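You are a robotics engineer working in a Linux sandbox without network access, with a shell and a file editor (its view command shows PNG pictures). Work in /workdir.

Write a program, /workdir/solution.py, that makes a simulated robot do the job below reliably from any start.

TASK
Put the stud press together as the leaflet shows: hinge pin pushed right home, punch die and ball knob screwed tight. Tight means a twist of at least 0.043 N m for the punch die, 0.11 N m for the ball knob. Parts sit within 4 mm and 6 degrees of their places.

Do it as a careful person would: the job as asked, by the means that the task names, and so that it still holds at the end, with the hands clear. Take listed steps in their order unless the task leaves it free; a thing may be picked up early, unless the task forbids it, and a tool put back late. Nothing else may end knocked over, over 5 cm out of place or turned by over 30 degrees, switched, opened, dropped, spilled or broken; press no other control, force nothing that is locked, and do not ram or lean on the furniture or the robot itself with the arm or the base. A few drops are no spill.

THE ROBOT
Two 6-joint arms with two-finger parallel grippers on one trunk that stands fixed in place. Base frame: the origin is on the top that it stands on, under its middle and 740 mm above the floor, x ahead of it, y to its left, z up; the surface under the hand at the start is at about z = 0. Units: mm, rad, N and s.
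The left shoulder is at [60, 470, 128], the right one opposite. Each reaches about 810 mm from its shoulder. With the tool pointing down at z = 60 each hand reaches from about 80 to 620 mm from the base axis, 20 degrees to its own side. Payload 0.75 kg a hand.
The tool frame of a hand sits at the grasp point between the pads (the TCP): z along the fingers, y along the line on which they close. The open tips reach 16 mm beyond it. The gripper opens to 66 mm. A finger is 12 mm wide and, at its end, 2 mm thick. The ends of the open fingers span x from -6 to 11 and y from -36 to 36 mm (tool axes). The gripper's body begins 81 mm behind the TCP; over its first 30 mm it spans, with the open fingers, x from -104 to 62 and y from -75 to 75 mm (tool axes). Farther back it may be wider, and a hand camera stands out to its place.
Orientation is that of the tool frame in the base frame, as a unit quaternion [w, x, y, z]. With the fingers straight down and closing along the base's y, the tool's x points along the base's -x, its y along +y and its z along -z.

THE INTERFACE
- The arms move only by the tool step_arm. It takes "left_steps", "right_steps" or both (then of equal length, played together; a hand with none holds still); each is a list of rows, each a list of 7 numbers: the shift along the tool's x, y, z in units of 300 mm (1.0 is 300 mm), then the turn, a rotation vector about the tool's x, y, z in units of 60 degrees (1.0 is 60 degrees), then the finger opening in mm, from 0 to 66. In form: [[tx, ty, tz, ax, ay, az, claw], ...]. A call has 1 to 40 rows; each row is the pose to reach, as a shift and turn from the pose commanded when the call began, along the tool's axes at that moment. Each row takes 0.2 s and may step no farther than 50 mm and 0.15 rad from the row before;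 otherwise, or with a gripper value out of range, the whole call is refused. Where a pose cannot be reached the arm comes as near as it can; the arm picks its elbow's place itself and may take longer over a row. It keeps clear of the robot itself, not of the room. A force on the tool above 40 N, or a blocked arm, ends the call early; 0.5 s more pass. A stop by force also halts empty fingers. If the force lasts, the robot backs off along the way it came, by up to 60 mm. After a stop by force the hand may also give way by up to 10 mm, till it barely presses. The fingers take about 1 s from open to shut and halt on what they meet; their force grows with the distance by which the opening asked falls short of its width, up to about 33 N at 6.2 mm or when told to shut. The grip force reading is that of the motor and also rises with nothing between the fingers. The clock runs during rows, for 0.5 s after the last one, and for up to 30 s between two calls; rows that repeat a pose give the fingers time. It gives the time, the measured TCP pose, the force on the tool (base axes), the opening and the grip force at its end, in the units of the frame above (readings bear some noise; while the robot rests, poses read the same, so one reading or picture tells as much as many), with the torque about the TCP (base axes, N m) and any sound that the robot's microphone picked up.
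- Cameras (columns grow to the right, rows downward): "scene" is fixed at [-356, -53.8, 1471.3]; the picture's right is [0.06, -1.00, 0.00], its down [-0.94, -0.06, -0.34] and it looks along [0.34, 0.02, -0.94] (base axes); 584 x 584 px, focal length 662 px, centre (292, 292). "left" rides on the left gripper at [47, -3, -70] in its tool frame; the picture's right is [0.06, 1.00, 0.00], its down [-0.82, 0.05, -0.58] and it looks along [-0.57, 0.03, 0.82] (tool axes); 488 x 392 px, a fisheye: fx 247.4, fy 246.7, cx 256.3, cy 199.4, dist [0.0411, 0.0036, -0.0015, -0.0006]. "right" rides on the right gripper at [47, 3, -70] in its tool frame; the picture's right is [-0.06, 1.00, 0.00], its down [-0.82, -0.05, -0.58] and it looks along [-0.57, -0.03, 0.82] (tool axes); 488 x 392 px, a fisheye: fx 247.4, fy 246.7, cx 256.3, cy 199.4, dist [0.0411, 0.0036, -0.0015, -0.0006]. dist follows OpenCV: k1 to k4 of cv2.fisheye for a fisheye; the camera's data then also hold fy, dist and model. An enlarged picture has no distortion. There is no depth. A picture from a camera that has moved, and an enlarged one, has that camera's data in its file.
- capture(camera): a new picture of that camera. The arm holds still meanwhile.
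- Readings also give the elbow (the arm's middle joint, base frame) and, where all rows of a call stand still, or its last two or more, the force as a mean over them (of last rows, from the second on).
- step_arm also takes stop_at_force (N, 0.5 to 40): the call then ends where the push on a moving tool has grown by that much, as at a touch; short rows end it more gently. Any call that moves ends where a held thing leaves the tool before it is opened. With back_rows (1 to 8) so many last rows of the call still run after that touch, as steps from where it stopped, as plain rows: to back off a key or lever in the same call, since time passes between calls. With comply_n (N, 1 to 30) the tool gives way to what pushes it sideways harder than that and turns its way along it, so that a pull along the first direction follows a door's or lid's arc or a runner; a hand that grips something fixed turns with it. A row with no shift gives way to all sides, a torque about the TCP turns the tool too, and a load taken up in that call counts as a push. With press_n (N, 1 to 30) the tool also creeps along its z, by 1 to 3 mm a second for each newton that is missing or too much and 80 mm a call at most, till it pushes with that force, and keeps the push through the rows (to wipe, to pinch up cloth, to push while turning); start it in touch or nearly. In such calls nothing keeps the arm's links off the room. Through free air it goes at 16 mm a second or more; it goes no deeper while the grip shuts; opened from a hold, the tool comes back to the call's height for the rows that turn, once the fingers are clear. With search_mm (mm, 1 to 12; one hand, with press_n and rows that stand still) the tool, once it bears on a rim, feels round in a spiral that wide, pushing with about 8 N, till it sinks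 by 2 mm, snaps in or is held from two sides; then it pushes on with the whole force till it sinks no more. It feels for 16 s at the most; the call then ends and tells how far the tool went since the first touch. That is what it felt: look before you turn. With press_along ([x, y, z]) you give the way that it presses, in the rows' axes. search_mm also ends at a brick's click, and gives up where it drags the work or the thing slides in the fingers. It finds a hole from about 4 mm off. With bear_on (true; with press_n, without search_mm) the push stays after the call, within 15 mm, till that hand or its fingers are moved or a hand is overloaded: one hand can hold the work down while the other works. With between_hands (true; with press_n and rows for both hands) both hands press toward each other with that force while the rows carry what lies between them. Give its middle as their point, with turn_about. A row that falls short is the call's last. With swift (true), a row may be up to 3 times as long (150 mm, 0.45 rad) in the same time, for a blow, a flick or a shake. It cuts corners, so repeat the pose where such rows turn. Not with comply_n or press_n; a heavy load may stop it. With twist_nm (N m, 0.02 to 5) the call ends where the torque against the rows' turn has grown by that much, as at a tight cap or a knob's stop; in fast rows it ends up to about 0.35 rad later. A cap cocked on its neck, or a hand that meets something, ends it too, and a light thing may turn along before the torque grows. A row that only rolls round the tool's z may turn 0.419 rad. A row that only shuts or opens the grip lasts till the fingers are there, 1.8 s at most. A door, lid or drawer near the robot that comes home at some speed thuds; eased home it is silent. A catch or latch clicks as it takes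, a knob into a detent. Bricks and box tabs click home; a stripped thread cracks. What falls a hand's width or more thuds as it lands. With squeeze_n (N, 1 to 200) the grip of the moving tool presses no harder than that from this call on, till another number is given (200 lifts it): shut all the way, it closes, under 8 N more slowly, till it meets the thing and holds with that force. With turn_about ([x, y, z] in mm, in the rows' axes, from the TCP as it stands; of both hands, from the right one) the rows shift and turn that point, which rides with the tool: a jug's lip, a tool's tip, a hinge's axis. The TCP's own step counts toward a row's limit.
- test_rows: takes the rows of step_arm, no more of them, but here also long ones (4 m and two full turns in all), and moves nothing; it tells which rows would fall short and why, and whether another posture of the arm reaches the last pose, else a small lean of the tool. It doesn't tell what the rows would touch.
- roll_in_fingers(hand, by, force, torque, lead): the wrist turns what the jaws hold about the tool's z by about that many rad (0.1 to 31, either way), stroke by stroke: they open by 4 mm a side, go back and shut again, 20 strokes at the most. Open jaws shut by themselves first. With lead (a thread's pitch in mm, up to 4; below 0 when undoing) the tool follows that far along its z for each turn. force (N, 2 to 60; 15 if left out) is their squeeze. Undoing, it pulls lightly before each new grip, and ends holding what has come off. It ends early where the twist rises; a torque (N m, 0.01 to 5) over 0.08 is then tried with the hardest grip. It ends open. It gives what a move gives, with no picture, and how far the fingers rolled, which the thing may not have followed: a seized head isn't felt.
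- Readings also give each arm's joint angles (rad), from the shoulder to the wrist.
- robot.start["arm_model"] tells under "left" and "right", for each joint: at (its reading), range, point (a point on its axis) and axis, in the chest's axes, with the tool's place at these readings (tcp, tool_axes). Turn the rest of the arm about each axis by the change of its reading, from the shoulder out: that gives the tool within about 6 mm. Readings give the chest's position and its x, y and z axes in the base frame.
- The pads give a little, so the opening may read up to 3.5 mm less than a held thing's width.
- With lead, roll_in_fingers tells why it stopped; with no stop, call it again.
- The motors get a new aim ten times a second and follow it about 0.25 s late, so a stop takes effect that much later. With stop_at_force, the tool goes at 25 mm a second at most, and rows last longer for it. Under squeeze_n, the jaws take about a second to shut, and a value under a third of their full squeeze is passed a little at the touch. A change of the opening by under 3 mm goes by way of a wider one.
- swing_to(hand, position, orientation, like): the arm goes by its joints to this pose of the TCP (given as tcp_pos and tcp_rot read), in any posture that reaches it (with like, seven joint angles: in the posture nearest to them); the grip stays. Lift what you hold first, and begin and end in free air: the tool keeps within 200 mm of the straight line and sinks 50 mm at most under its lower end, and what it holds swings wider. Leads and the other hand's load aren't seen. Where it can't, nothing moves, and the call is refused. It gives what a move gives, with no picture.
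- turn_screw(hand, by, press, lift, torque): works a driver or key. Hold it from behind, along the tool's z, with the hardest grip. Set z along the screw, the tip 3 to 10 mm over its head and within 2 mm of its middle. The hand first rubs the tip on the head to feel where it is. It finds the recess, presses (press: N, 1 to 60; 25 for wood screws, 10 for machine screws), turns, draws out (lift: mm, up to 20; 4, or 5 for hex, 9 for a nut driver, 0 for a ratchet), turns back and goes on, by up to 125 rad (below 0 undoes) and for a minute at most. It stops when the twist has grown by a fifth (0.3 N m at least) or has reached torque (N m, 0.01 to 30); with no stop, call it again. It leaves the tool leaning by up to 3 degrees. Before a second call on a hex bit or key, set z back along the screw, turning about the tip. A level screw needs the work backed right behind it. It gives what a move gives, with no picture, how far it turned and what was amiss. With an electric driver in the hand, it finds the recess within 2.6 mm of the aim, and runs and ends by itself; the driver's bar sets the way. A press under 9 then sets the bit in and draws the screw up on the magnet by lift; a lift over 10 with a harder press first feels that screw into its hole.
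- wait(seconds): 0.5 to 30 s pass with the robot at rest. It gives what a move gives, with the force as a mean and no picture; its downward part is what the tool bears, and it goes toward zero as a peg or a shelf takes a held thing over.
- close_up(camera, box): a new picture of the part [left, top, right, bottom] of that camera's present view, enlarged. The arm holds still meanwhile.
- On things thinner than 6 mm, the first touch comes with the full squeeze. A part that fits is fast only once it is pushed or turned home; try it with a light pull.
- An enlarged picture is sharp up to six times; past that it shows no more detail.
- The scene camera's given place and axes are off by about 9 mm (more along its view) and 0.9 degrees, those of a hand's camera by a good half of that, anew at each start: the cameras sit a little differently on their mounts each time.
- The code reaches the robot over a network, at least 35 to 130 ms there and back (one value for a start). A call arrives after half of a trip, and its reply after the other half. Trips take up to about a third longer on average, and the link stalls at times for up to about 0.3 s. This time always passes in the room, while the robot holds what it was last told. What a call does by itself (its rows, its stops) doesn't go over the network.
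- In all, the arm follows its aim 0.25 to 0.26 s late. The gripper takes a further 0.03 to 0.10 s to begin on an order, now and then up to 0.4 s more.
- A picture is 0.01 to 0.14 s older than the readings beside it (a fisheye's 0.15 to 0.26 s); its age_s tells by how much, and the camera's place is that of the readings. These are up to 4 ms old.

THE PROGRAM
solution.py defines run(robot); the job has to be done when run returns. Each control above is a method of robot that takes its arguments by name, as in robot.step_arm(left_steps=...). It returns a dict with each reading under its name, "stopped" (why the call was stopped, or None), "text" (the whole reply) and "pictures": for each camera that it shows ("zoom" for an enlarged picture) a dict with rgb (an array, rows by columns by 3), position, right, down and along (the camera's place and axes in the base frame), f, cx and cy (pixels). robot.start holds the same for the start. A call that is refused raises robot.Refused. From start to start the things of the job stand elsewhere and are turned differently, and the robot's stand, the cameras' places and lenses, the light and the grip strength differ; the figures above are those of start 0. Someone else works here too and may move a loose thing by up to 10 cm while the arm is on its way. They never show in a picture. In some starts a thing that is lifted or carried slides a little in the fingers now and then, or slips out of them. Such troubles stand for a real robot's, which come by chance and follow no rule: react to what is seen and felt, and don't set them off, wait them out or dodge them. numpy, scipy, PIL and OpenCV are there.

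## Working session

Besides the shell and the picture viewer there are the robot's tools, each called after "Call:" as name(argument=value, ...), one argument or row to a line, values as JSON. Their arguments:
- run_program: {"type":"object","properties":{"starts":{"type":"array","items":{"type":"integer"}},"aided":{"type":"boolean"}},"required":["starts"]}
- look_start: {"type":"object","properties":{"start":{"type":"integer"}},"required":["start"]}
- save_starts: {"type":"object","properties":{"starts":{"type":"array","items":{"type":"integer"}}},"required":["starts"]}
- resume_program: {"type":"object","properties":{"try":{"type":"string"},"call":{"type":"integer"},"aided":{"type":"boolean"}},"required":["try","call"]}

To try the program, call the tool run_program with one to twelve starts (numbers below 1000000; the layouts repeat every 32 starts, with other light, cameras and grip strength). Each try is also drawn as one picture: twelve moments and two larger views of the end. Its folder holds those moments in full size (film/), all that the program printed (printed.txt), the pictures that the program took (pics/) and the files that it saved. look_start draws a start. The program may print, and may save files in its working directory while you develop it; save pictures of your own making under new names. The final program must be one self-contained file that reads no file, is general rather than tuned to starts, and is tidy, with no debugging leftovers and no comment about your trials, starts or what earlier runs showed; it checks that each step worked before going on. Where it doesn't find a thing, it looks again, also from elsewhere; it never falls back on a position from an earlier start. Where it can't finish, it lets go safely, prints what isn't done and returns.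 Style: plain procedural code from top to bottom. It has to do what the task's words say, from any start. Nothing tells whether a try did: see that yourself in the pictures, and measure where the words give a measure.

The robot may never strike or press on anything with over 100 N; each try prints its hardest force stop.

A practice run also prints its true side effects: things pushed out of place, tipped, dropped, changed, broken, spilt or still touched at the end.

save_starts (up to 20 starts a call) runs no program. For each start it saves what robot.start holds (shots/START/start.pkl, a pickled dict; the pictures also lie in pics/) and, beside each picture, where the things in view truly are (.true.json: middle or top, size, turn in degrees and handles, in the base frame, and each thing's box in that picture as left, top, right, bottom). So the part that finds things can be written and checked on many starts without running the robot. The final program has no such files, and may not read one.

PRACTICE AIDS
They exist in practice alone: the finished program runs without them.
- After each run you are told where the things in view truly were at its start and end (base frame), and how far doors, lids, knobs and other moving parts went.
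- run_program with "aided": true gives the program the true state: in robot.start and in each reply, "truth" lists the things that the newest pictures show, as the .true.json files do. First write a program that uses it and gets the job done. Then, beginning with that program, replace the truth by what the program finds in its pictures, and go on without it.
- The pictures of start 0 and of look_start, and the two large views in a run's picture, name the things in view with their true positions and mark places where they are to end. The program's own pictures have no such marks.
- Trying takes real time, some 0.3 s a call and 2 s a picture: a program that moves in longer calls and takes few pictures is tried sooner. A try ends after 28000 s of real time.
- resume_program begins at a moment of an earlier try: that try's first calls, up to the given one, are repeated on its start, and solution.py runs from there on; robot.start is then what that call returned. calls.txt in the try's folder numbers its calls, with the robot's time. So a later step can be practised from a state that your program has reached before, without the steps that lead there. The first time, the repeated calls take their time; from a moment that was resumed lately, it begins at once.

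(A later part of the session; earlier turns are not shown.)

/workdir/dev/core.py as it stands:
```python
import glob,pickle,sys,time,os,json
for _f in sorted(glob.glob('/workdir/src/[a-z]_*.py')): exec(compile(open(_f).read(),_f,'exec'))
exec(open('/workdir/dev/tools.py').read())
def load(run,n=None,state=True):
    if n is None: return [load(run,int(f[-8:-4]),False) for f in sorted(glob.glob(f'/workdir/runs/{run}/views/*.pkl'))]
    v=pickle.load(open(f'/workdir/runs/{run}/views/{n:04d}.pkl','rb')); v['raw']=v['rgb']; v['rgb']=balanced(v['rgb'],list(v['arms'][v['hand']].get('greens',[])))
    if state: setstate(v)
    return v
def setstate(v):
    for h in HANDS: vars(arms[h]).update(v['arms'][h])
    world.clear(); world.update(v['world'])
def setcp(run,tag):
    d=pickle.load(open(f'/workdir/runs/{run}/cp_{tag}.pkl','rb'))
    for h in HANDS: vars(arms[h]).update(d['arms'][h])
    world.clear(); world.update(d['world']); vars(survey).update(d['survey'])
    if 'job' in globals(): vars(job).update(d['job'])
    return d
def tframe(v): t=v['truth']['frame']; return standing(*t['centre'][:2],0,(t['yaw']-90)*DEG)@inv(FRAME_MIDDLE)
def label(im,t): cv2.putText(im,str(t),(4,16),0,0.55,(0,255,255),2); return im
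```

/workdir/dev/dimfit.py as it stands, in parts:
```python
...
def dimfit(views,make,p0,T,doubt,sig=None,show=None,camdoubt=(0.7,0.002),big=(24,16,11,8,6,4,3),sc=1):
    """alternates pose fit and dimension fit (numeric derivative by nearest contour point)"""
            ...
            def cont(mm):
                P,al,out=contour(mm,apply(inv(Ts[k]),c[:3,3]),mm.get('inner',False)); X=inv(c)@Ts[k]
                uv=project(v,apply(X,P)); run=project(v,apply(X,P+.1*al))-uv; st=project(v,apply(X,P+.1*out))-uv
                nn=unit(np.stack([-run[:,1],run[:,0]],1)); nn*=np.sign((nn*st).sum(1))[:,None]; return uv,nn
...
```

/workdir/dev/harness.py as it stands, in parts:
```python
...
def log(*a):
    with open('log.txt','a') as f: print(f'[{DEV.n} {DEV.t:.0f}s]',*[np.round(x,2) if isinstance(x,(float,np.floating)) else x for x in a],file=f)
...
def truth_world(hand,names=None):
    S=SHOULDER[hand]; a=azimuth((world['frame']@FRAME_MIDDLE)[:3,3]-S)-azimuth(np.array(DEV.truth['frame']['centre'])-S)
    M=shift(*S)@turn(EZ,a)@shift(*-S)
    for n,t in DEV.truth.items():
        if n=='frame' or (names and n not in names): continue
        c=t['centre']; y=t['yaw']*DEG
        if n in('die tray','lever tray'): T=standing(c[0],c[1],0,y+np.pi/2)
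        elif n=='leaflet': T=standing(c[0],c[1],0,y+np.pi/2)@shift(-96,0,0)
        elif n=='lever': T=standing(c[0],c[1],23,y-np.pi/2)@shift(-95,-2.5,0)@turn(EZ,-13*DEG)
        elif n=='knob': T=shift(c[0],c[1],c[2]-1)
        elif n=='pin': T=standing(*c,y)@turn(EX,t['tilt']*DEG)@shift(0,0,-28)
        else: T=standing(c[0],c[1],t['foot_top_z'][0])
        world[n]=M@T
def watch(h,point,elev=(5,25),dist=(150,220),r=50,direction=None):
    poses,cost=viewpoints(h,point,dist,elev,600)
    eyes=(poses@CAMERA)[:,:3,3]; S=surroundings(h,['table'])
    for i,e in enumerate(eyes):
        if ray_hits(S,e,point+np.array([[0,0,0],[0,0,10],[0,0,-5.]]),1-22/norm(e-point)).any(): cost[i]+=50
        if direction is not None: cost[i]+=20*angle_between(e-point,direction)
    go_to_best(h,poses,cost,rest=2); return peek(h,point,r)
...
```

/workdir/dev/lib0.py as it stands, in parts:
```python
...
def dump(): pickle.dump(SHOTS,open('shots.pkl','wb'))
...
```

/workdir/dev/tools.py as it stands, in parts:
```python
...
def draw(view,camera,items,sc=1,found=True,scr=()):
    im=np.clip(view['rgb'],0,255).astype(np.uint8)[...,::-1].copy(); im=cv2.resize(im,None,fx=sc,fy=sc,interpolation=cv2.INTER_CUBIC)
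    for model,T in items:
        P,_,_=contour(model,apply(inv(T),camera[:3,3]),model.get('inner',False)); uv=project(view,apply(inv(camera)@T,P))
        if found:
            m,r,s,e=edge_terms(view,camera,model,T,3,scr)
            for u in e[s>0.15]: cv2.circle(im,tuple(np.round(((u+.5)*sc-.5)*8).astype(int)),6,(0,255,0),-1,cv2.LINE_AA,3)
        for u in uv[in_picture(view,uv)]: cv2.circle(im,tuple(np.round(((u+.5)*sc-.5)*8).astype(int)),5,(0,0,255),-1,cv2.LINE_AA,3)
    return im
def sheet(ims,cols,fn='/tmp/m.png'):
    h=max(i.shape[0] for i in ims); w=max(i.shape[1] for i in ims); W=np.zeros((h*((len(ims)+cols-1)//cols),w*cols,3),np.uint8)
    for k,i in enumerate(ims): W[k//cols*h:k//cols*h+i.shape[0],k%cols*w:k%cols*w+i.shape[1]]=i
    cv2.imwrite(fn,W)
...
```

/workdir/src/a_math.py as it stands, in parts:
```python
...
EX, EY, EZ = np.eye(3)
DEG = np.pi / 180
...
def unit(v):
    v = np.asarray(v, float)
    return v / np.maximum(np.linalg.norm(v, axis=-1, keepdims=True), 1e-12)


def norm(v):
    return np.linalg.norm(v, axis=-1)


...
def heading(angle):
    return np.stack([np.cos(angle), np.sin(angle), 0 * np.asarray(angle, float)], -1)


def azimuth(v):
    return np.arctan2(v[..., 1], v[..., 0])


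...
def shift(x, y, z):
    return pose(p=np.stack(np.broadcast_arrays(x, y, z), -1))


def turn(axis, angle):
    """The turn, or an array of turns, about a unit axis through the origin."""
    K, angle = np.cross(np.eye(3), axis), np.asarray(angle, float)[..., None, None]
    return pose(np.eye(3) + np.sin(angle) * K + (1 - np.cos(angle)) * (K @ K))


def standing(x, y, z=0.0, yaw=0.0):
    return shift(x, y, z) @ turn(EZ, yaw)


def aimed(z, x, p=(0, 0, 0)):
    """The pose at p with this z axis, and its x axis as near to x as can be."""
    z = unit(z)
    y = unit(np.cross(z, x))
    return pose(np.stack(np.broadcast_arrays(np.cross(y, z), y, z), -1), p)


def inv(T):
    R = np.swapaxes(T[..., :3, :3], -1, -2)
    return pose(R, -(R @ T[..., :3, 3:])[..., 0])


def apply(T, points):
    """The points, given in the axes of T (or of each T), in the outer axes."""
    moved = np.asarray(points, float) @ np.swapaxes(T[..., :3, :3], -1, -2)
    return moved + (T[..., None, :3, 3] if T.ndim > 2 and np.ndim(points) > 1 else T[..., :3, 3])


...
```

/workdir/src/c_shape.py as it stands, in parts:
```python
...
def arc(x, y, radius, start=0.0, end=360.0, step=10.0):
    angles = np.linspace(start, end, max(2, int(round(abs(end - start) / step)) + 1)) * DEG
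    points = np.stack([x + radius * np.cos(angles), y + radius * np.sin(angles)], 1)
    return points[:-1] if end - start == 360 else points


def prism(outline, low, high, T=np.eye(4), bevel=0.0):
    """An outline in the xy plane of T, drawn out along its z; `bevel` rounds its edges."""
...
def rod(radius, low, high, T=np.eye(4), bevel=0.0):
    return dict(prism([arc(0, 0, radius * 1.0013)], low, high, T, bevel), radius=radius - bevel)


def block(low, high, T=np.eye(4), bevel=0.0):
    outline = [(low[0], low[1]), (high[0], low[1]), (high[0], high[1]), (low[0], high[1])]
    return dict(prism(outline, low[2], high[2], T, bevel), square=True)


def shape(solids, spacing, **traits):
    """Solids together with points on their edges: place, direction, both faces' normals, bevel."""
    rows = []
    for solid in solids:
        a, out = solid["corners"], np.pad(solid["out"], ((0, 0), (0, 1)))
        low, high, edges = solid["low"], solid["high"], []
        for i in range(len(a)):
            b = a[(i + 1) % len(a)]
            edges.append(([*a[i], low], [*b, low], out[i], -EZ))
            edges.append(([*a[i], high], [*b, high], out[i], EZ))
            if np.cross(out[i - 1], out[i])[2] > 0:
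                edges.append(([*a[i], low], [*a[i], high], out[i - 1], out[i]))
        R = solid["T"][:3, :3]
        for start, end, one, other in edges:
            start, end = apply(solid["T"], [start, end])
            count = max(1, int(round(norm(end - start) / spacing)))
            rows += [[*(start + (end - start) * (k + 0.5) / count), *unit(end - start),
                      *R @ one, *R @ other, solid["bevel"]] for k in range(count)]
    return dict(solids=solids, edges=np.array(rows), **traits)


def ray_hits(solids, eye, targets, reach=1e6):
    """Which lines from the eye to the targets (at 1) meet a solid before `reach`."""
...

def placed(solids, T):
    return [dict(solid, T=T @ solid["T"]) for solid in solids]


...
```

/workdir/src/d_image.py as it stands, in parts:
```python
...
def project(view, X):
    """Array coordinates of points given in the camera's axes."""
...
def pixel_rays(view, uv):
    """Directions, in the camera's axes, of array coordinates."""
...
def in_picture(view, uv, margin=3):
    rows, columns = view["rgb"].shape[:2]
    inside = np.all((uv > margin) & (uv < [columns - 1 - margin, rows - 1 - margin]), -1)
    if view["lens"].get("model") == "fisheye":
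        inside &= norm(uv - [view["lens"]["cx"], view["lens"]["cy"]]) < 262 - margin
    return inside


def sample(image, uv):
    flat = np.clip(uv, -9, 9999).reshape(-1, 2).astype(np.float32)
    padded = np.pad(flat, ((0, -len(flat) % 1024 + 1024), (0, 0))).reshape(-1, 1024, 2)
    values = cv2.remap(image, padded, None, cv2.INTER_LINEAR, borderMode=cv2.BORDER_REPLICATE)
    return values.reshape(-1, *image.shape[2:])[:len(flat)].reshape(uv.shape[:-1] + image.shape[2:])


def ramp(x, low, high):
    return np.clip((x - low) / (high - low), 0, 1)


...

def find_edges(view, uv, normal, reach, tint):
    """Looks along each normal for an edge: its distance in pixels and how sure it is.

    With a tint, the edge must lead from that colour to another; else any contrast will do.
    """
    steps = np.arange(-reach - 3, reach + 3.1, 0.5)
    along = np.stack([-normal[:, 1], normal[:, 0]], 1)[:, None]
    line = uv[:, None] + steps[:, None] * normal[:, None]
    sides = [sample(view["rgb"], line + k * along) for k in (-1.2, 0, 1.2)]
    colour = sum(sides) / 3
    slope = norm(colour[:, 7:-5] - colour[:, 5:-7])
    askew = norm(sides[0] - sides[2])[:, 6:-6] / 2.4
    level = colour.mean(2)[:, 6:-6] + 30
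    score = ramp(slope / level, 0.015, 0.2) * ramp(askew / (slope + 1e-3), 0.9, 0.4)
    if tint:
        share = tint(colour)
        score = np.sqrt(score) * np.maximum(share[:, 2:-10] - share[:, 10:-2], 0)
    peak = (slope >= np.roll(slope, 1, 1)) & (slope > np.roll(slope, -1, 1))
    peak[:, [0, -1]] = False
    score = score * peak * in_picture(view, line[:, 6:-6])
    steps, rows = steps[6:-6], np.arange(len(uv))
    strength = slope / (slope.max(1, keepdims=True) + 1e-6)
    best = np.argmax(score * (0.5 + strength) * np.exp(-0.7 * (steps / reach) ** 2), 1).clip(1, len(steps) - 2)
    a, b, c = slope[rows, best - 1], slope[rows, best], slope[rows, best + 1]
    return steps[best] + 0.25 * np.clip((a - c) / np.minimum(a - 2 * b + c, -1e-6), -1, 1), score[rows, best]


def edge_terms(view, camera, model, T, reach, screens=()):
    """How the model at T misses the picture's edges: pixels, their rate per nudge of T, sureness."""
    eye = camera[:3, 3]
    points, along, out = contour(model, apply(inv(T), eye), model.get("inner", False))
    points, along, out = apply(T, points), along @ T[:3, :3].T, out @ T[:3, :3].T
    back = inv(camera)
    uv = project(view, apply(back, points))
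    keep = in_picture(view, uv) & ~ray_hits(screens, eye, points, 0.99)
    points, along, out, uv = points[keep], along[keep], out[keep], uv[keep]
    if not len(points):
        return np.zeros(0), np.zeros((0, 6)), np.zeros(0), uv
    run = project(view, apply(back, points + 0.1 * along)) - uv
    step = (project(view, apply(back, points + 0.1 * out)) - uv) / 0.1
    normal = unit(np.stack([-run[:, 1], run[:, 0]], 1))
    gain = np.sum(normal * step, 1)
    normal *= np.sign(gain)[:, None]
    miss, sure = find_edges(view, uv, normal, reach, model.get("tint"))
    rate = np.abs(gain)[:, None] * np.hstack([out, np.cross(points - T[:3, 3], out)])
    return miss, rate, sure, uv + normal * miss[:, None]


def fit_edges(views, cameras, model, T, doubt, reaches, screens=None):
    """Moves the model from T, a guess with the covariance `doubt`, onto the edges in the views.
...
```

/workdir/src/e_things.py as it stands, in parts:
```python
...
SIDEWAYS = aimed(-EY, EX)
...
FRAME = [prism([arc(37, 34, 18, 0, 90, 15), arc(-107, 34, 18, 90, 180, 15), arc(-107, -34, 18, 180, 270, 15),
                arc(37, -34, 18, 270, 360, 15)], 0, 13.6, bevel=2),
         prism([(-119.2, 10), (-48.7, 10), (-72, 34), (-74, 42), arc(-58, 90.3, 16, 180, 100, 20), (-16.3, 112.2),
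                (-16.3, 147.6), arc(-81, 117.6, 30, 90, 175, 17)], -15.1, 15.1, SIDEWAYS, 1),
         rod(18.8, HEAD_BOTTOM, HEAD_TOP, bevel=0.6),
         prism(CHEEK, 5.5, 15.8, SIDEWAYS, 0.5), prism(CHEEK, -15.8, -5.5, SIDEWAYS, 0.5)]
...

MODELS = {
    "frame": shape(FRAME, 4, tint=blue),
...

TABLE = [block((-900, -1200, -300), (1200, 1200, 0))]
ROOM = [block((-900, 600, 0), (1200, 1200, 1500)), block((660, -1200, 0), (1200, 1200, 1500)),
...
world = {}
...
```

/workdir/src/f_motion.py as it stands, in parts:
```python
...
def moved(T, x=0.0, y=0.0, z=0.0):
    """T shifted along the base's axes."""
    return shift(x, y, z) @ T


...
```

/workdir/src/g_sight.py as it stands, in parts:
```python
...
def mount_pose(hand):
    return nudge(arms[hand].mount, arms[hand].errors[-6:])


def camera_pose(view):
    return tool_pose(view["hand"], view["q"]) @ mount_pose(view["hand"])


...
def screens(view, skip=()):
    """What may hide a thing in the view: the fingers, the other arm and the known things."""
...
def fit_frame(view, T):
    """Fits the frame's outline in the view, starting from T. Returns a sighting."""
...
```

View /tmp/m.png

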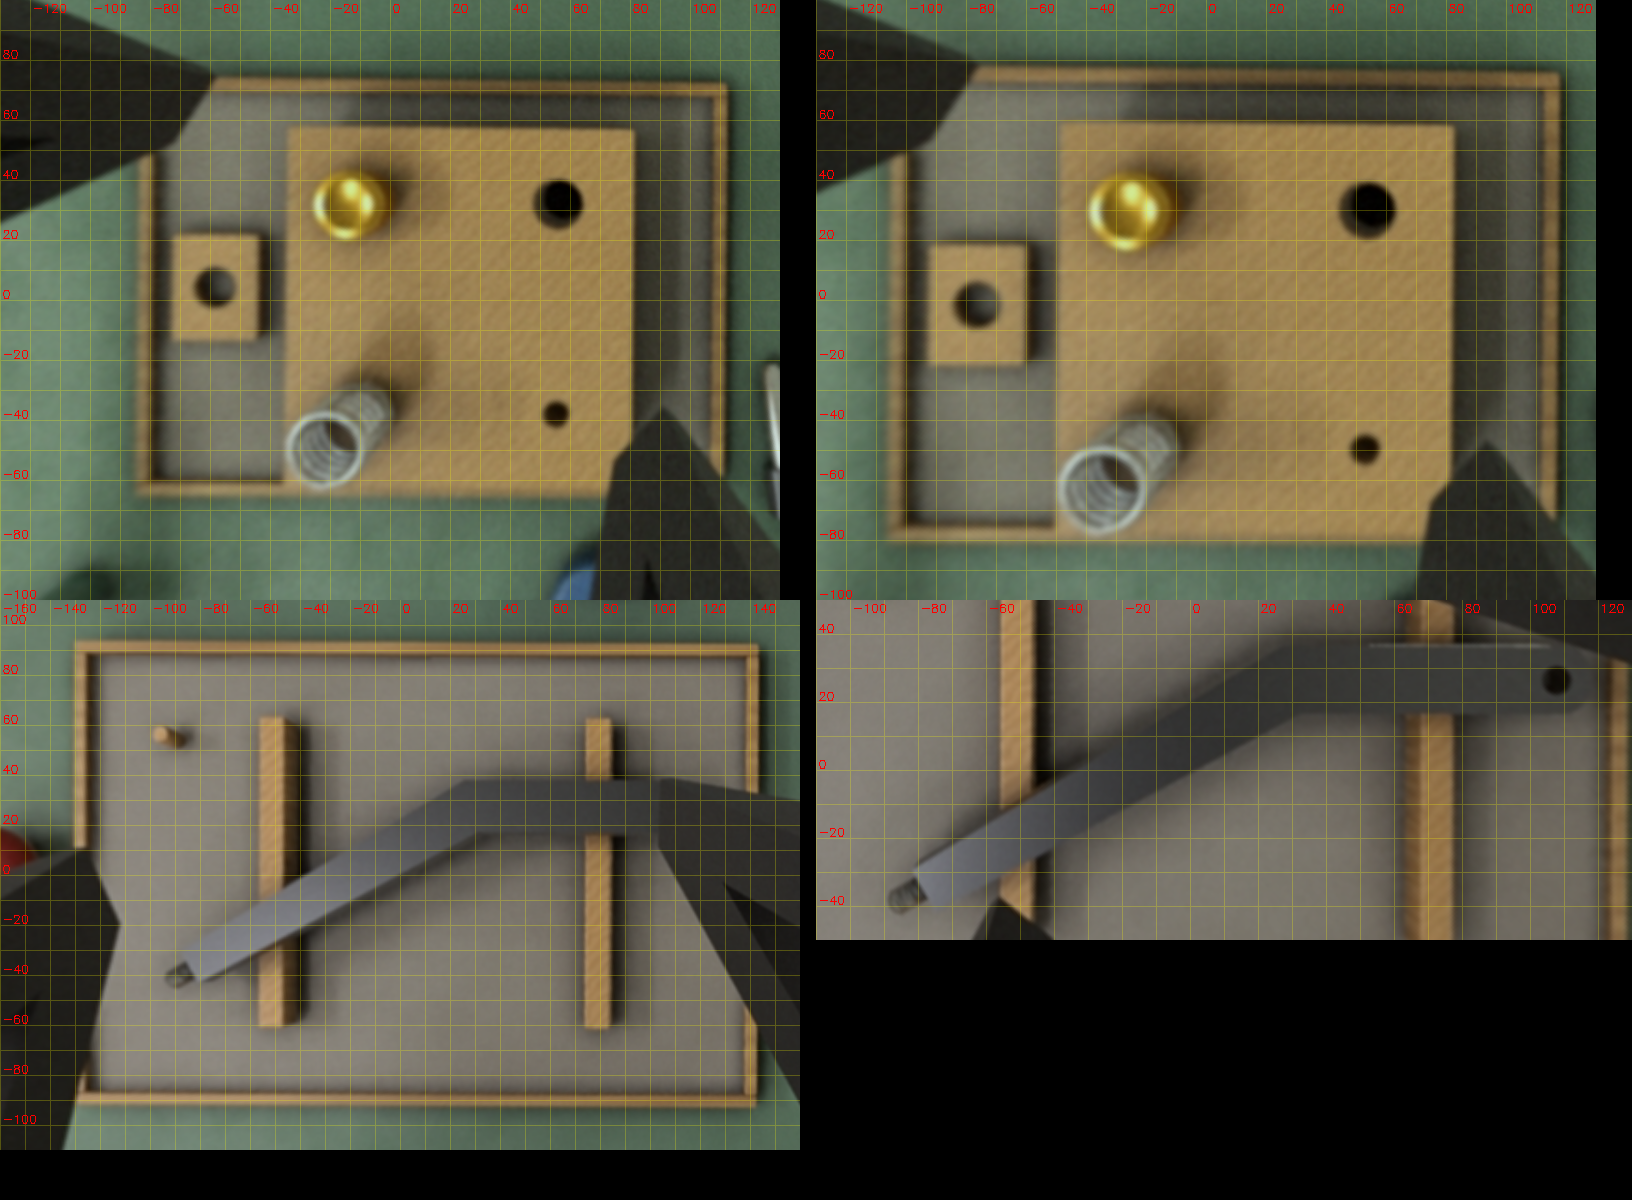

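```bash
cd /workdir && python3 - <<'E'
import re
s=open('src/c_shape.py').read()
a=s.index('def shape(solids'); b=s.index('def placed(')
new='''def shape(solids, spacing, rings=(), **traits):
    """Solids together with points on their edges: place, direction, both faces' normals, bevel.

    `rings` are circles on its faces, such as the mouths of holes: a radius and a pose each.
    """
    rows = []
    for solid in solids:
        a, out = solid["corners"], np.pad(solid["out"], ((0, 0), (0, 1)))
        low, high, edges = solid["low"], solid["high"], []
        for i in range(len(a)):
            b = a[(i + 1) % len(a)]
            edges.append(([*a[i], low], [*b, low], out[i], -EZ))
            edges.append(([*a[i], high], [*b, high], out[i], EZ))
            if np.cross(out[i - 1], out[i])[2] > 0:
                edges.append(([*a[i], low], [*a[i], high], out[i - 1], out[i]))
        R = solid["T"][:3, :3]
        for start, end, one, other in edges:
            start, end = apply(solid["T"], [start, end])
            count = max(1, int(round(norm(end - start) / spacing)))
            rows += [[*(start + (end - start) * (k + 0.5) / count), *unit(end - start),
                      *R @ one, *R @ other, solid["bevel"]] for k in range(count)]
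    marks = []
    for radius, T in rings:
        spokes = T @ turn(EZ, np.linspace(0, 2 * np.pi, int(7 * radius / spacing) + 8, endpoint=False))
        marks += [[*apply(S, radius * EX), *S[:3, 1], *S[:3, 2], *-S[:3, 0]] for S in spokes]
    return dict(solids=solids, edges=np.array(rows), marks=np.reshape(marks, (-1, 12)), **traits)


def ray_depth(solids, eye, targets):
    """How far each line from the eye runs before it meets a solid; its target lies at 1."""
    depth = np.full(len(targets), 1e6)
    for solid in solids:
        back = inv(solid["T"])
        o = apply(back, eye)
        d = apply(back, targets) - o
        d[np.abs(d) < 1e-9] = 1e-9
        ends = (solid["box"] - o)[:, None] / d
        i = np.flatnonzero(np.maximum(ends.min(0).max(1), 0) < np.minimum(ends.max(0).min(1), depth))
        if not len(i):
            continue
        ends = np.array([[solid["low"] - o[2]], [solid["high"] - o[2]]]) / d[i, 2]
        first, last, d = np.maximum(ends.min(0), 0), ends.max(0), d[i, :2]
        square = np.sum(d * d, 1)
        if "radius" in solid:
            nearest = -(d @ o[:2]) / square
            half = nearest ** 2 - (o[:2] @ o[:2] - solid["radius"] ** 2) / square
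            first = np.maximum(first, nearest - np.sqrt(np.abs(half)))
            last = np.where(half > 0, np.minimum(last, nearest + np.sqrt(np.abs(half))), -1)
        else:
            a = solid["corners"] - o[:2]
            side, along = d[:, :1] * a[:, 1] - d[:, 1:] * a[:, 0], d @ a.T / square[:, None]
            side2, along2 = np.roll(side, -1, 1), np.roll(along, -1, 1)
            crosses = (side > 0) != (side2 > 0)
            t = along + (along2 - along) * side / np.where(crosses, side - side2, 1)
            t = np.where(crosses & (t > first[:, None]), t, np.inf)
            first = np.where(np.isfinite(t).sum(1) % 2, first, t.min(1))
        depth[i] = np.minimum(depth[i], np.where(first < last, first, 1e6))
    return depth


def contour(model, eye):
    """Points of the model's outline as seen from the eye, their direction and outward normal.

    For a model that asks for `inner`, also its creases and the outlines in front of its other parts.
    """
    edges, marks, inner = model["edges"], model["marks"], model.get("inner", False)
    sight = eye - edges[:, :3]
    one, other = np.sum(edges[:, 6:9] * sight, 1) > 0, np.sum(edges[:, 9:12] * sight, 1) > 0
    rim = one != other
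    keep = rim | (inner & one & other & (np.sum(edges[:, 6:9] * edges[:, 9:12], 1) < 0.5))
    edges, sight, rim = edges[keep], sight[keep], rim[keep]
    middle = unit(edges[:, 6:9] + edges[:, 9:12])
    out = unit(np.cross(edges[:, 3:6], sight))
    out *= np.where(np.sum(out * middle, 1) < 0, -1, 1)[:, None]
    lift = np.where(rim[:, None], out, middle)
    points = edges[:, :3] + lift * edges[:, 12:]
    if inner:
        free = ray_depth(model["solids"], eye, points + 0.4 * lift) > 1
    else:
        beyond = np.vstack([points + 0.4 * lift, points + 2.0 * lift])
        free = ray_depth(model["solids"], eye, beyond).reshape(2, -1).min(0) > 1e5
    points, along, out = points[free], edges[free, 3:6], out[free]
    marks = marks[np.sum(unit(eye - marks[:, :3]) * marks[:, 6:9], 1) > 0.25]
    if len(marks):
        marks = marks[ray_depth(model["solids"], eye, marks[:, :3] + 1.5 * marks[:, 6:9]) > 1]
        inward = unit(np.cross(marks[:, 3:6], eye - marks[:, :3]))
        inward *= np.sign(np.sum(inward * marks[:, 9:], 1))[:, None]
        return np.vstack([points, marks[:, :3]]), np.vstack([along, marks[:, 3:6]]), np.vstack([out, inward])
    return points, along, out


'''
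s=s[:a]+new+s[b:]
open('src/c_shape.py','w').write(s)
s=open('src/d_image.py').read()
s=s.replace('contour(model, apply(inv(T), eye), model.get("inner", False))','contour(model, apply(inv(T), eye))').replace('~ray_hits(screens, eye, points, 0.99)','(ray_depth(screens, eye, points) > 0.99)')
open('src/d_image.py','w').write(s)
s=open('dev/tools.py').read().replace(",model.get('inner',False))",")"); open('dev/tools.py','w').write(s)
s=open('dev/dimfit.py').read().replace(",mm.get('inner',False))",")"); open('dev/dimfit.py','w').write(s)
s=open('dev/harness.py').read().replace("ray_hits(S,e,point+np.array([[0,0,0],[0,0,10],[0,0,-5.]]),1-22/norm(e-point)).any()","(ray_depth(S,e,point+np.array([[0,0,0],[0,0,10],[0,0,-5.]]))<1-22/norm(e-point)).any()"); open('dev/harness.py','w').write(s)
E
grep -n ray_hits -r src dev | head; cat > /tmp/a.py <<'E'
exec(open('/workdir/dev/core.py').read())
v=load('014_start5',20); t=time.time(); s=fit_frame(v,world['frame']) if False else None
setcp('014_start5','cal'); t=time.time(); s=fit_frame(v,world['frame']); print(s['share'],s['good'],time.time()-t)
# noise of gradients
for r in (0,1,3,5,9,14):
    v=load(f'014_start{r}')[-2]; L=np.log(v['rgb']+25); gx,gy=cv2.Sobel(L,-1,1,0,scale=1/8),cv2.Sobel(L,-1,0,1,scale=1/8)
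    m=np.sqrt(np.hypot((gx*gx-gy*gy).sum(2),2*(gx*gy).sum(2))); print(r,np.percentile(m,[25,50,75,90,97])*100)
E
python3 /tmp/a.py
```

```text
0.8876404494382022 True 0.03124833106994629
0 [ 1.24  2.27  4.53 12.87 33.  ]
1 [ 0.75  1.43  3.31 11.11 29.46]
3 [ 0.72  1.37  3.62 12.68 31.26]
5 [ 0.95  1.76  3.73 11.49 29.57]
9 [ 0.74  1.47  4.08 14.52 36.66]
14 [ 0.82  1.56  3.45 11.71 34.82]
```

```bash
cd /workdir && cat >> src/d_image.py <<'E'


def edge_layers(rgb, spread):
    """For twelve directions of the normal, how clear an edge lies within `spread` pixels."""
    level = np.log(rgb + 25)
    gx, gy = cv2.Sobel(level, -1, 1, 0, scale=0.125), cv2.Sobel(level, -1, 0, 1, scale=0.125)
    c, s = (gx * gx - gy * gy) @ np.ones(3, np.float32), (gx * gy) @ np.full(3, 2, np.float32)
    power = np.hypot(c, s) + 1e-12
    strength = np.sqrt(ramp(np.sqrt(power), 0.02, 0.16)) / power ** 3
    disc = cv2.getStructuringElement(cv2.MORPH_ELLIPSE, (2 * spread + 1,) * 2)
    layers = []
    for x, y, _ in heading(np.arange(12) * np.pi / 6).tolist():
        agreeing = np.maximum(c * x + s * y, 0)
        layer = cv2.dilate(strength * agreeing * agreeing * agreeing, disc)
        layers.append(cv2.blur(layer, (spread // 2 * 2 + 1,) * 2))
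    return np.array(layers) - 0.7 * np.mean(layers, 0)


def layer_of(normal):
    return np.round(azimuth(normal) * 12 / np.pi).astype(int) % 12
E
python3 - <<'E'
s=open('/workdir/src/d_image.py').read()
s=s.replace('power = np.hypot(c, s) + 1e-12\n    strength','power = np.hypot(c, s) + 1e-6\n    strength')
open('/workdir/src/d_image.py','w').write(s)
s=open('/workdir/src/e_things.py').read()
a=s.index('MODELS = {'); b=s.index('TABLE = [')
s=s[:a]+'''
def tray(x, y):
    """The floor and the rim of a tray with these half sizes."""
    return [block((-x, -y, 0), (x, y, 6)), block((-x, -y, 0), (4.5 - x, y, 12)), block((x - 4.5, -y, 0), (x, y, 12)),
            block((-x, -y, 0), (x, 4.5 - y, 12)), block((-x, y - 4.5, 0), (x, y, 12))]


# A round part's z is its axis, with the end that goes down or in first at 0; the knob's 0 is its middle.
# The lever's origin is its eye, its x points to the bend and its y to the side to which it bends.
STUD = shift(184, 56, 0) @ aimed(heading(28 * DEG), EZ)
LEVER = [arc(0, 0, 10.4, 90, 270, 15), (82, -10.4), (187, 50), (181, 62), (76, 10.4)]
MODELS = {
    "frame": shape(FRAME, 4, tint=blue),
    "cup": shape([rod(5, 0, 15, bevel=1.5), rod(11, 15, 29, bevel=0.8)], 1.5, inner=True),
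    "spring": shape([rod(11.2, 0, 30, bevel=1.2)], 1.5, [(8.8, shift(0, 0, 28.8))]),
    "ram": shape([rod(8, 0, 88, bevel=0.8), rod(13.6, 87.6, 96, bevel=0.6)], 2, inner=True),
    "punch": shape([rod(7.5, 0, 21.5, bevel=0.2), rod(3.1, 21, 30, bevel=0.8)], 1.2, inner=True),
    "pin": shape([rod(3.9, 0, 40, bevel=2), rod(7.9, 39, 56, bevel=0.6)], 1.5, inner=True),
    "knob": shape([rod(16.6, -16.6, 16.6, bevel=16.59)], 2),
    "lever": shape([prism(LEVER, -5, 5), rod(4, 0, 11, STUD, 1)], 3,
                   [(4.2, shift(0, 0, 5)), (4.2, turn(EX, np.pi) @ shift(0, 0, 5))], inner=True),
    "die tray": shape(tray(112.5, 80) + [block((-35, -60, 6), (80, 60, 46)), block((-97, -20, 6), (-63, 20, 16))],
                      5, inner=True),
    "lever tray": shape(tray(140, 95) + [block((x - 5, -63, 6), (x + 5, 63, 18)) for x in (-50, 80)]
                        + [rod(3, 6, 18, shift(-92, 55, 0))], 6, inner=True),
    "leaflet": shape([prism([(0, 0), (193, 0), (147, 267), (140, 267)], -210, 210, SIDEWAYS)], 12, tint=white),
}

'''+s[b:]
open('/workdir/src/e_things.py','w').write(s)
s=open('/workdir/src/d_image.py').read()
s=s.replace('def find_edges(','''def white(c):
    return ramp(c.min(-1), 95, 125) * ramp(c.min(-1) / (c.max(-1) + 1), 0.7, 0.8)


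def find_edges(''')
open('/workdir/src/d_image.py','w').write(s)
s=open('/workdir/dev/harness.py').read()
s=s.replace("T=standing(c[0],c[1],23,y-np.pi/2)@shift(-95,-2.5,0)@turn(EZ,-13*DEG)","T=standing(c[0],c[1],23,y-np.pi/2)@shift(-95,-2.5,0)@turn(EZ,-18*DEG)")
open('/workdir/dev/harness.py','w').write(s)
E
cat > src/h_search.py <<'E'


# ---------------------------------------------------------------- finding things

CELL = 2.6
PLAN_X, PLAN_Y = np.arange(-140, 480, CELL / 2), np.arange(-450, 480, CELL / 2)


def open_depth(view, skip):
    """A coarse picture of how far the view is free of the fingers and of known things."""
    rows, columns = view["rgb"].shape[:2]
    uv = np.stack(np.meshgrid(np.arange(0, columns, 4), np.arange(0, rows, 4)), -1)
    camera = camera_pose(view)
    depth = ray_depth(screens(view, skip), camera[:3, 3], apply(camera, pixel_rays(view, uv).reshape(-1, 3)))
    return np.minimum(depth, 3000).reshape(uv.shape[:2]).astype(np.float32)


def plan_edges(views, depths, height):
    """How well the views agree on level edges at this height, by direction, y and x."""
    points = np.stack(np.meshgrid(PLAN_X, PLAN_Y, height), -1).reshape(len(PLAN_Y), -1, 3)[::2, ::2]
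    total, weights = np.zeros((12, *points.shape[:2]), np.float32), np.full(points.shape[:2], 0.5, np.float32)
    for view, depth in zip(views, depths):
        camera = camera_pose(view)
        uv, sight = project(view, apply(inv(camera), points)), camera[:3, 3] - points
        weight = ramp(unit(sight)[..., 2], 0.5, 0.8) * ramp(norm(sight), 560, 300)
        weight *= in_picture(view, uv) & (sample(depth, uv / 4) > norm(sight) - 12)
        if weight.any():
            rows, columns = np.nonzero(weight)
            part = np.s_[..., rows.min():rows.max() + 1, columns.min():columns.max() + 1]
            fine = cv2.warpAffine(uv[part + (slice(None),)], np.eye(2, 3) * 2, tuple(2 * np.array(weight[part].shape[::-1])),
                                  borderMode=cv2.BORDER_REPLICATE)
            total[part] += edge_layers(sample(view["rgb"], fine), 2)[:, ::2, ::2] * weight[part]
            weights[part] += weight[part]
    return total / weights


def plan_search(name, views, rests, count):
    """The likeliest poses of a thing on the table, each a shift of one of its `rests`."""
    depths, plans = [open_depth(view, [name]) for view in views], {}
    best = np.full((len(PLAN_Y[::2]), len(PLAN_X[::2])), -1.0)
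    which = np.zeros(best.shape, int)
    for index, T in enumerate(rests):
        points, along, out = contour(MODELS[name], apply(inv(T), 1e5 * EZ))
        points, along, out = apply(T, points), along @ T[:3, :3].T, out @ T[:3, :3].T
        keep = np.flatnonzero((np.abs(along[:, 2]) < 0.9) & (points[:, 2] < 110))
        keep = keep[::len(keep) // 90 + 1]
        score = np.zeros(best.shape, np.float32)
        for (x, y, z), layer in zip(points[keep], layer_of(out[keep])):
            height = 4 + 6 * round((z - 4) / 6)
            if height not in plans:
                plans[height] = np.pad(plan_edges(views, depths, height), ((0, 0), (100, 100), (100, 100)))
            score += plans[height][layer, 100 + round(y / CELL):, 100 + round(x / CELL):][:len(best), :best.shape[1]]
        score /= len(keep)
        which[score > best] = index
        best = np.maximum(best, score)
    peaks = np.argwhere(best >= cv2.dilate(best, np.ones((7, 7))))
    peaks = peaks[np.argsort(-best[tuple(peaks.T)])[:count]]
    return [(best[j, i], moved(rests[which[j, i]], PLAN_X[2 * i], PLAN_Y[2 * j])) for j, i in peaks]
E
cat > /tmp/a.py <<'E'
exec(open('/workdir/dev/core.py').read())
Y=lambda step,T=np.eye(4): list(turn(EZ,np.arange(0,360,step)*DEG)@T)
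for s in (0,5,9,14):
    d=setcp(f'014_start{s}','cal'); V=load(f'014_start{s}'); L=[v for v in V if v['hand']=='left'][-4:]; R=V[-4:]
    for n,vs,rests in (('die tray',L,Y(4)),('lever tray',R,Y(4)),('leaflet',L+R,list(turn(EZ,np.arange(-20,21,2)*DEG))),('lever',R,Y(4,shift(-95,-20,23))),('ram',L,[shift(0,0,0),shift(0,0,6)]),('punch',L,[shift(0,0,0),shift(0,0,6)]),('pin',L,Y(15,shift(0,0,7)@turn(EY,84*DEG)@shift(0,0,-28))+Y(15,shift(0,0,13)@turn(EY,90*DEG)@shift(0,0,-28))),('knob',R,[shift(0,0,15),shift(0,0,21)])):
        t=time.time(); r=plan_search(n,vs,rests,3); c=d['truth'][n]['centre']
        mid=lambda T: apply(T,{'pin':(0,0,28),'lever':(95,20,0),'leaflet':(96,0,0)}.get(n,(0,0,0)))
        print(s,n,[(round(float(a),2),(mid(T)-c)[:2].round().tolist()) for a,T in r],round(time.time()-t,1))
        if 'tray' in n or n in('leaflet',): world[n]=r[0][1]
E
python3 /tmp/a.py
```

```text
0 die tray [(0.51, [-8.0, -0.0]), (0.33, [73.0, -0.0]), (0.31, [34.0, -0.0])] 1.3
0 lever tray [(0.49, [-7.0, -2.0]), (0.29, [-59.0, 3.0]), (0.29, [-90.0, 6.0])] 1.3
0 leaflet [(0.28, [-8.0, -1.0]), (0.27, [-200.0, 10.0]), (0.26, [-200.0, 29.0])] 2.5
0 lever [(0.4, [-8.0, 9.0]), (0.29, [-143.0, 11.0]), (0.29, [-5.0, -90.0])] 1.1
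0 ram [(0.4, [-2.0, 2.0]), (0.29, [173.0, -24.0]), (0.23, [326.0, 101.0])] 0.6
0 punch [(0.29, [-12.0, -42.0]), (0.28, [-5.0, -1.0]), (0.19, [102.0, -172.0])] 0.8
0 pin [(0.41, [54.0, 168.0]), (0.41, [54.0, 64.0]), (0.39, [33.0, 40.0])] 1.1
0 knob [(0.43, [195.0, 207.0]), (0.39, [-5.0, -1.0]), (0.26, [122.0, -43.0])] 0.6
5 die tray [(0.49, [-2.0, -1.0]), (0.33, [-35.0, -1.0]), (0.3, [43.0, 1.0])] 1.1
5 lever tray [(0.47, [4.0, -0.0]), (0.32, [30.0, -0.0]), (0.3, [-51.0, 2.0])] 1.1
5 leaflet [(0.24, [-207.0, -72.0]), (0.23, [-191.0, 58.0]), (0.23, [-212.0, -147.0])] 2.3
5 lever [(0.31, [16.0, -90.0]), (0.29, [-39.0, -87.0]), (0.28, [-13.0, -90.0])] 1.0
5 ram [(0.44, [-1.0, 2.0]), (0.34, [-63.0, -245.0]), (0.29, [-73.0, -258.0])] 0.5
5 punch [(0.36, [72.0, -265.0]), (0.26, [-1.0, 1.0]), (0.25, [-19.0, -31.0])] 0.7
5 pin [(0.39, [-196.0, 124.0]), (0.38, [20.0, 36.0]), (0.38, [-3.0, 158.0])] 0.9
5 knob [(0.43, [5.0, -2.0]), (0.24, [119.0, -91.0]), (0.2, [-63.0, -267.0])] 0.6
9 die tray [(0.48, [-5.0, 1.0]), (0.29, [31.0, -27.0]), (0.28, [34.0, 4.0])] 1.2
9 lever tray [(0.46, [3.0, 3.0]), (0.29, [-51.0, 11.0]), (0.29, [55.0, 34.0])] 1.1
9 leaflet [(0.31, [-0.0, 1.0]), (0.23, [-193.0, -1.0]), (0.23, [-424.0, 156.0])] 2.2
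9 lever [(0.42, [1.0, 9.0]), (0.31, [222.0, 194.0]), (0.31, [217.0, 181.0])] 1.0
9 ram [(0.28, [98.0, -82.0]), (0.27, [-3.0, -2.0]), (0.27, [49.0, 102.0])] 0.5
9 punch [(0.33, [-4.0, -1.0]), (0.24, [17.0, -37.0]), (0.23, [163.0, -227.0])] 0.7
9 pin [(0.44, [48.0, 25.0]), (0.41, [-61.0, 101.0]), (0.4, [-277.0, 80.0])] 0.8
9 knob [(0.42, [-1.0, -1.0]), (0.26, [160.0, 231.0]), (0.25, [194.0, -60.0])] 0.5
14 die tray [(0.44, [-3.0, 0.0]), (0.26, [-32.0, 0.0]), (0.26, [41.0, 0.0])] 1.1
14 lever tray [(0.46, [-6.0, -2.0]), (0.29, [80.0, -4.0]), (0.28, [-58.0, 4.0])] 1.1
14 leaflet [(0.27, [-419.0, -208.0]), (0.25, [2.0, -0.0]), (0.24, [-416.0, -138.0])] 2.1
14 lever [(0.33, [-1.0, 8.0]), (0.28, [35.0, 91.0]), (0.27, [116.0, 13.0])] 0.9
14 ram [(0.49, [-1.0, 1.0]), (0.27, [62.0, -282.0]), (0.24, [59.0, -329.0])] 0.5
14 punch [(0.36, [0.0, -1.0]), (0.31, [73.0, 33.0]), (0.24, [211.0, -141.0])] 0.7
14 pin [(0.45, [-101.0, 144.0]), (0.38, [-73.0, 118.0]), (0.38, [107.0, 142.0])] 1.0
14 knob [(0.24, [143.0, 137.0]), (0.23, [177.0, -141.0]), (0.19, [278.0, -91.0])] 0.5
```

```bash
cd /workdir && cat > /tmp/a.py <<'E'
exec(open('/workdir/dev/core.py').read())
Y=lambda step,T=np.eye(4): list(turn(EZ,np.arange(0,360,step)*DEG)@T)
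rows=[]; found={}
for s in (0,1,3,4,5,6,8,9,12,13,14,15):
    d=setcp(f'014_start{s}','cal'); V=load(f'014_start{s}'); L=[v for v in V if v['hand']=='left'][-4:]; R=V[-4:]
    for n,vs in (('die tray',L),('lever tray',R)):
        T=plan_search(n,vs,Y(4),1)[0][1]
        T,_,sh=fit_edges(vs,[camera_pose(v) for v in vs],MODELS[n],T,np.diag([3,3,1,.003,.003,.04])**2,[4,3,2],[screens(v,[n]) for v in vs]); world[n]=T; found[s,n]=T
    row=[]
    for n,vs,z,tr in (('pin',L,0,'die tray'),('punch',L,6,'die tray'),('ram',L,48,'die tray'),('knob',R,0,'lever tray')):
        c=np.array(d['truth'][n]['centre'])+[0,0,z]+np.append(world[tr][:2,3]-d['truth'][tr]['centre'][:2],0)
        best=[]
        for v in vs:
            C=camera_pose(v); uv=project(v,apply(inv(C),c))
            if in_picture(v,uv,10) and ray_depth(screens(v),C[:3,3],c[None])[0]>.95: best.append((norm(c-C[:3,3]),cv2.resize(cv2.getRectSubPix(np.clip(v['rgb'],0,255).astype(np.uint8)[...,::-1].copy(),(56,56),tuple(uv)),(130,130),interpolation=cv2.INTER_CUBIC)))
        best=[b[1] for b in sorted(best,key=lambda b:b[0])]+[np.zeros((130,130,3),np.uint8)]*4; row+=best[:{'knob':2,'pin':4}.get(n,3)]
    label(row[0],s); rows+=row
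sheet(rows,12); pickle.dump(found,open('/tmp/trays.pkl','wb'))
E
python3 /tmp/a.py
```

```text
(no output)
```

View /tmp/m.png

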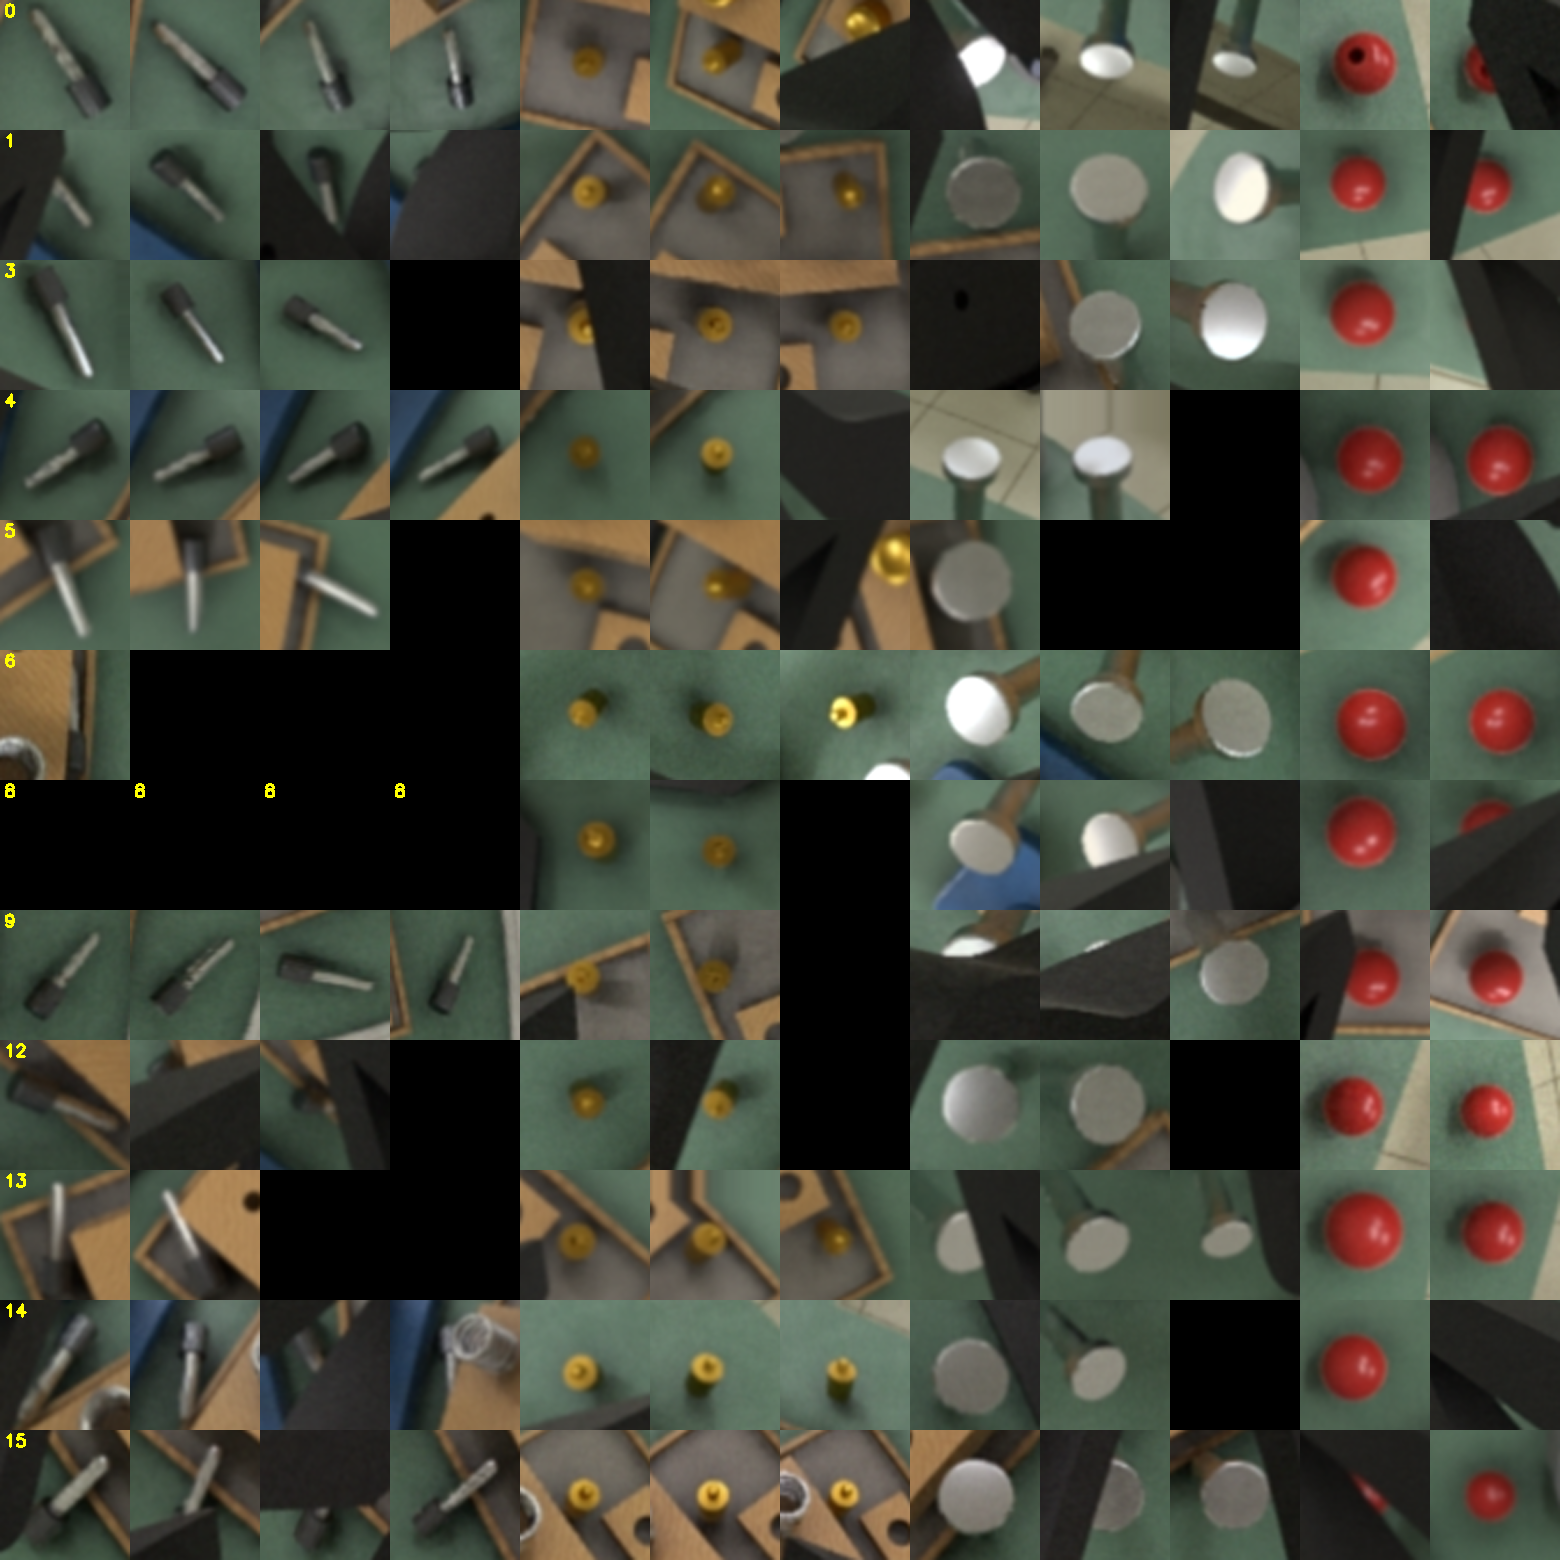

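```bash
cd /workdir && cat > /tmp/a.py <<'E'
exec(open('/workdir/dev/core.py').read())
ims=[]
def fingers(gap):
    return [block((-w,gap/2-1,z-8),(w,gap/2+t,z),T) for z,w,t in F for T in (np.eye(4),turn(EZ,np.pi))]
F=[(z,7+0.3*(16-z+8),3+0.42*(16-z+8)) for z in np.arange(17,-50,-8)]
for r,n in (('014_start9',30),('014_start14',40),('012_start2',40)):
    try: v=load(r,n)
    except Exception: v=load(r,41)
    uv=np.stack(np.meshgrid(np.arange(v['rgb'].shape[1]),np.arange(v['rgb'].shape[0])),-1); C=mount_pose(v['hand'])
    d=ray_depth(fingers(v['gap']),C[:3,3],apply(C,pixel_rays(v,uv).reshape(-1,3))).reshape(uv.shape[:2])
    im=np.clip(v['rgb']*1.5,0,255).astype(np.uint8)[...,::-1].copy(); m=(d<1e5).astype(np.uint8); im[cv2.dilate(m,np.ones((3,3)))>m]=(0,0,255); ims.append(im)
sheet(ims,3)
E
python3 /tmp/a.py
```

```text
(no output)
```

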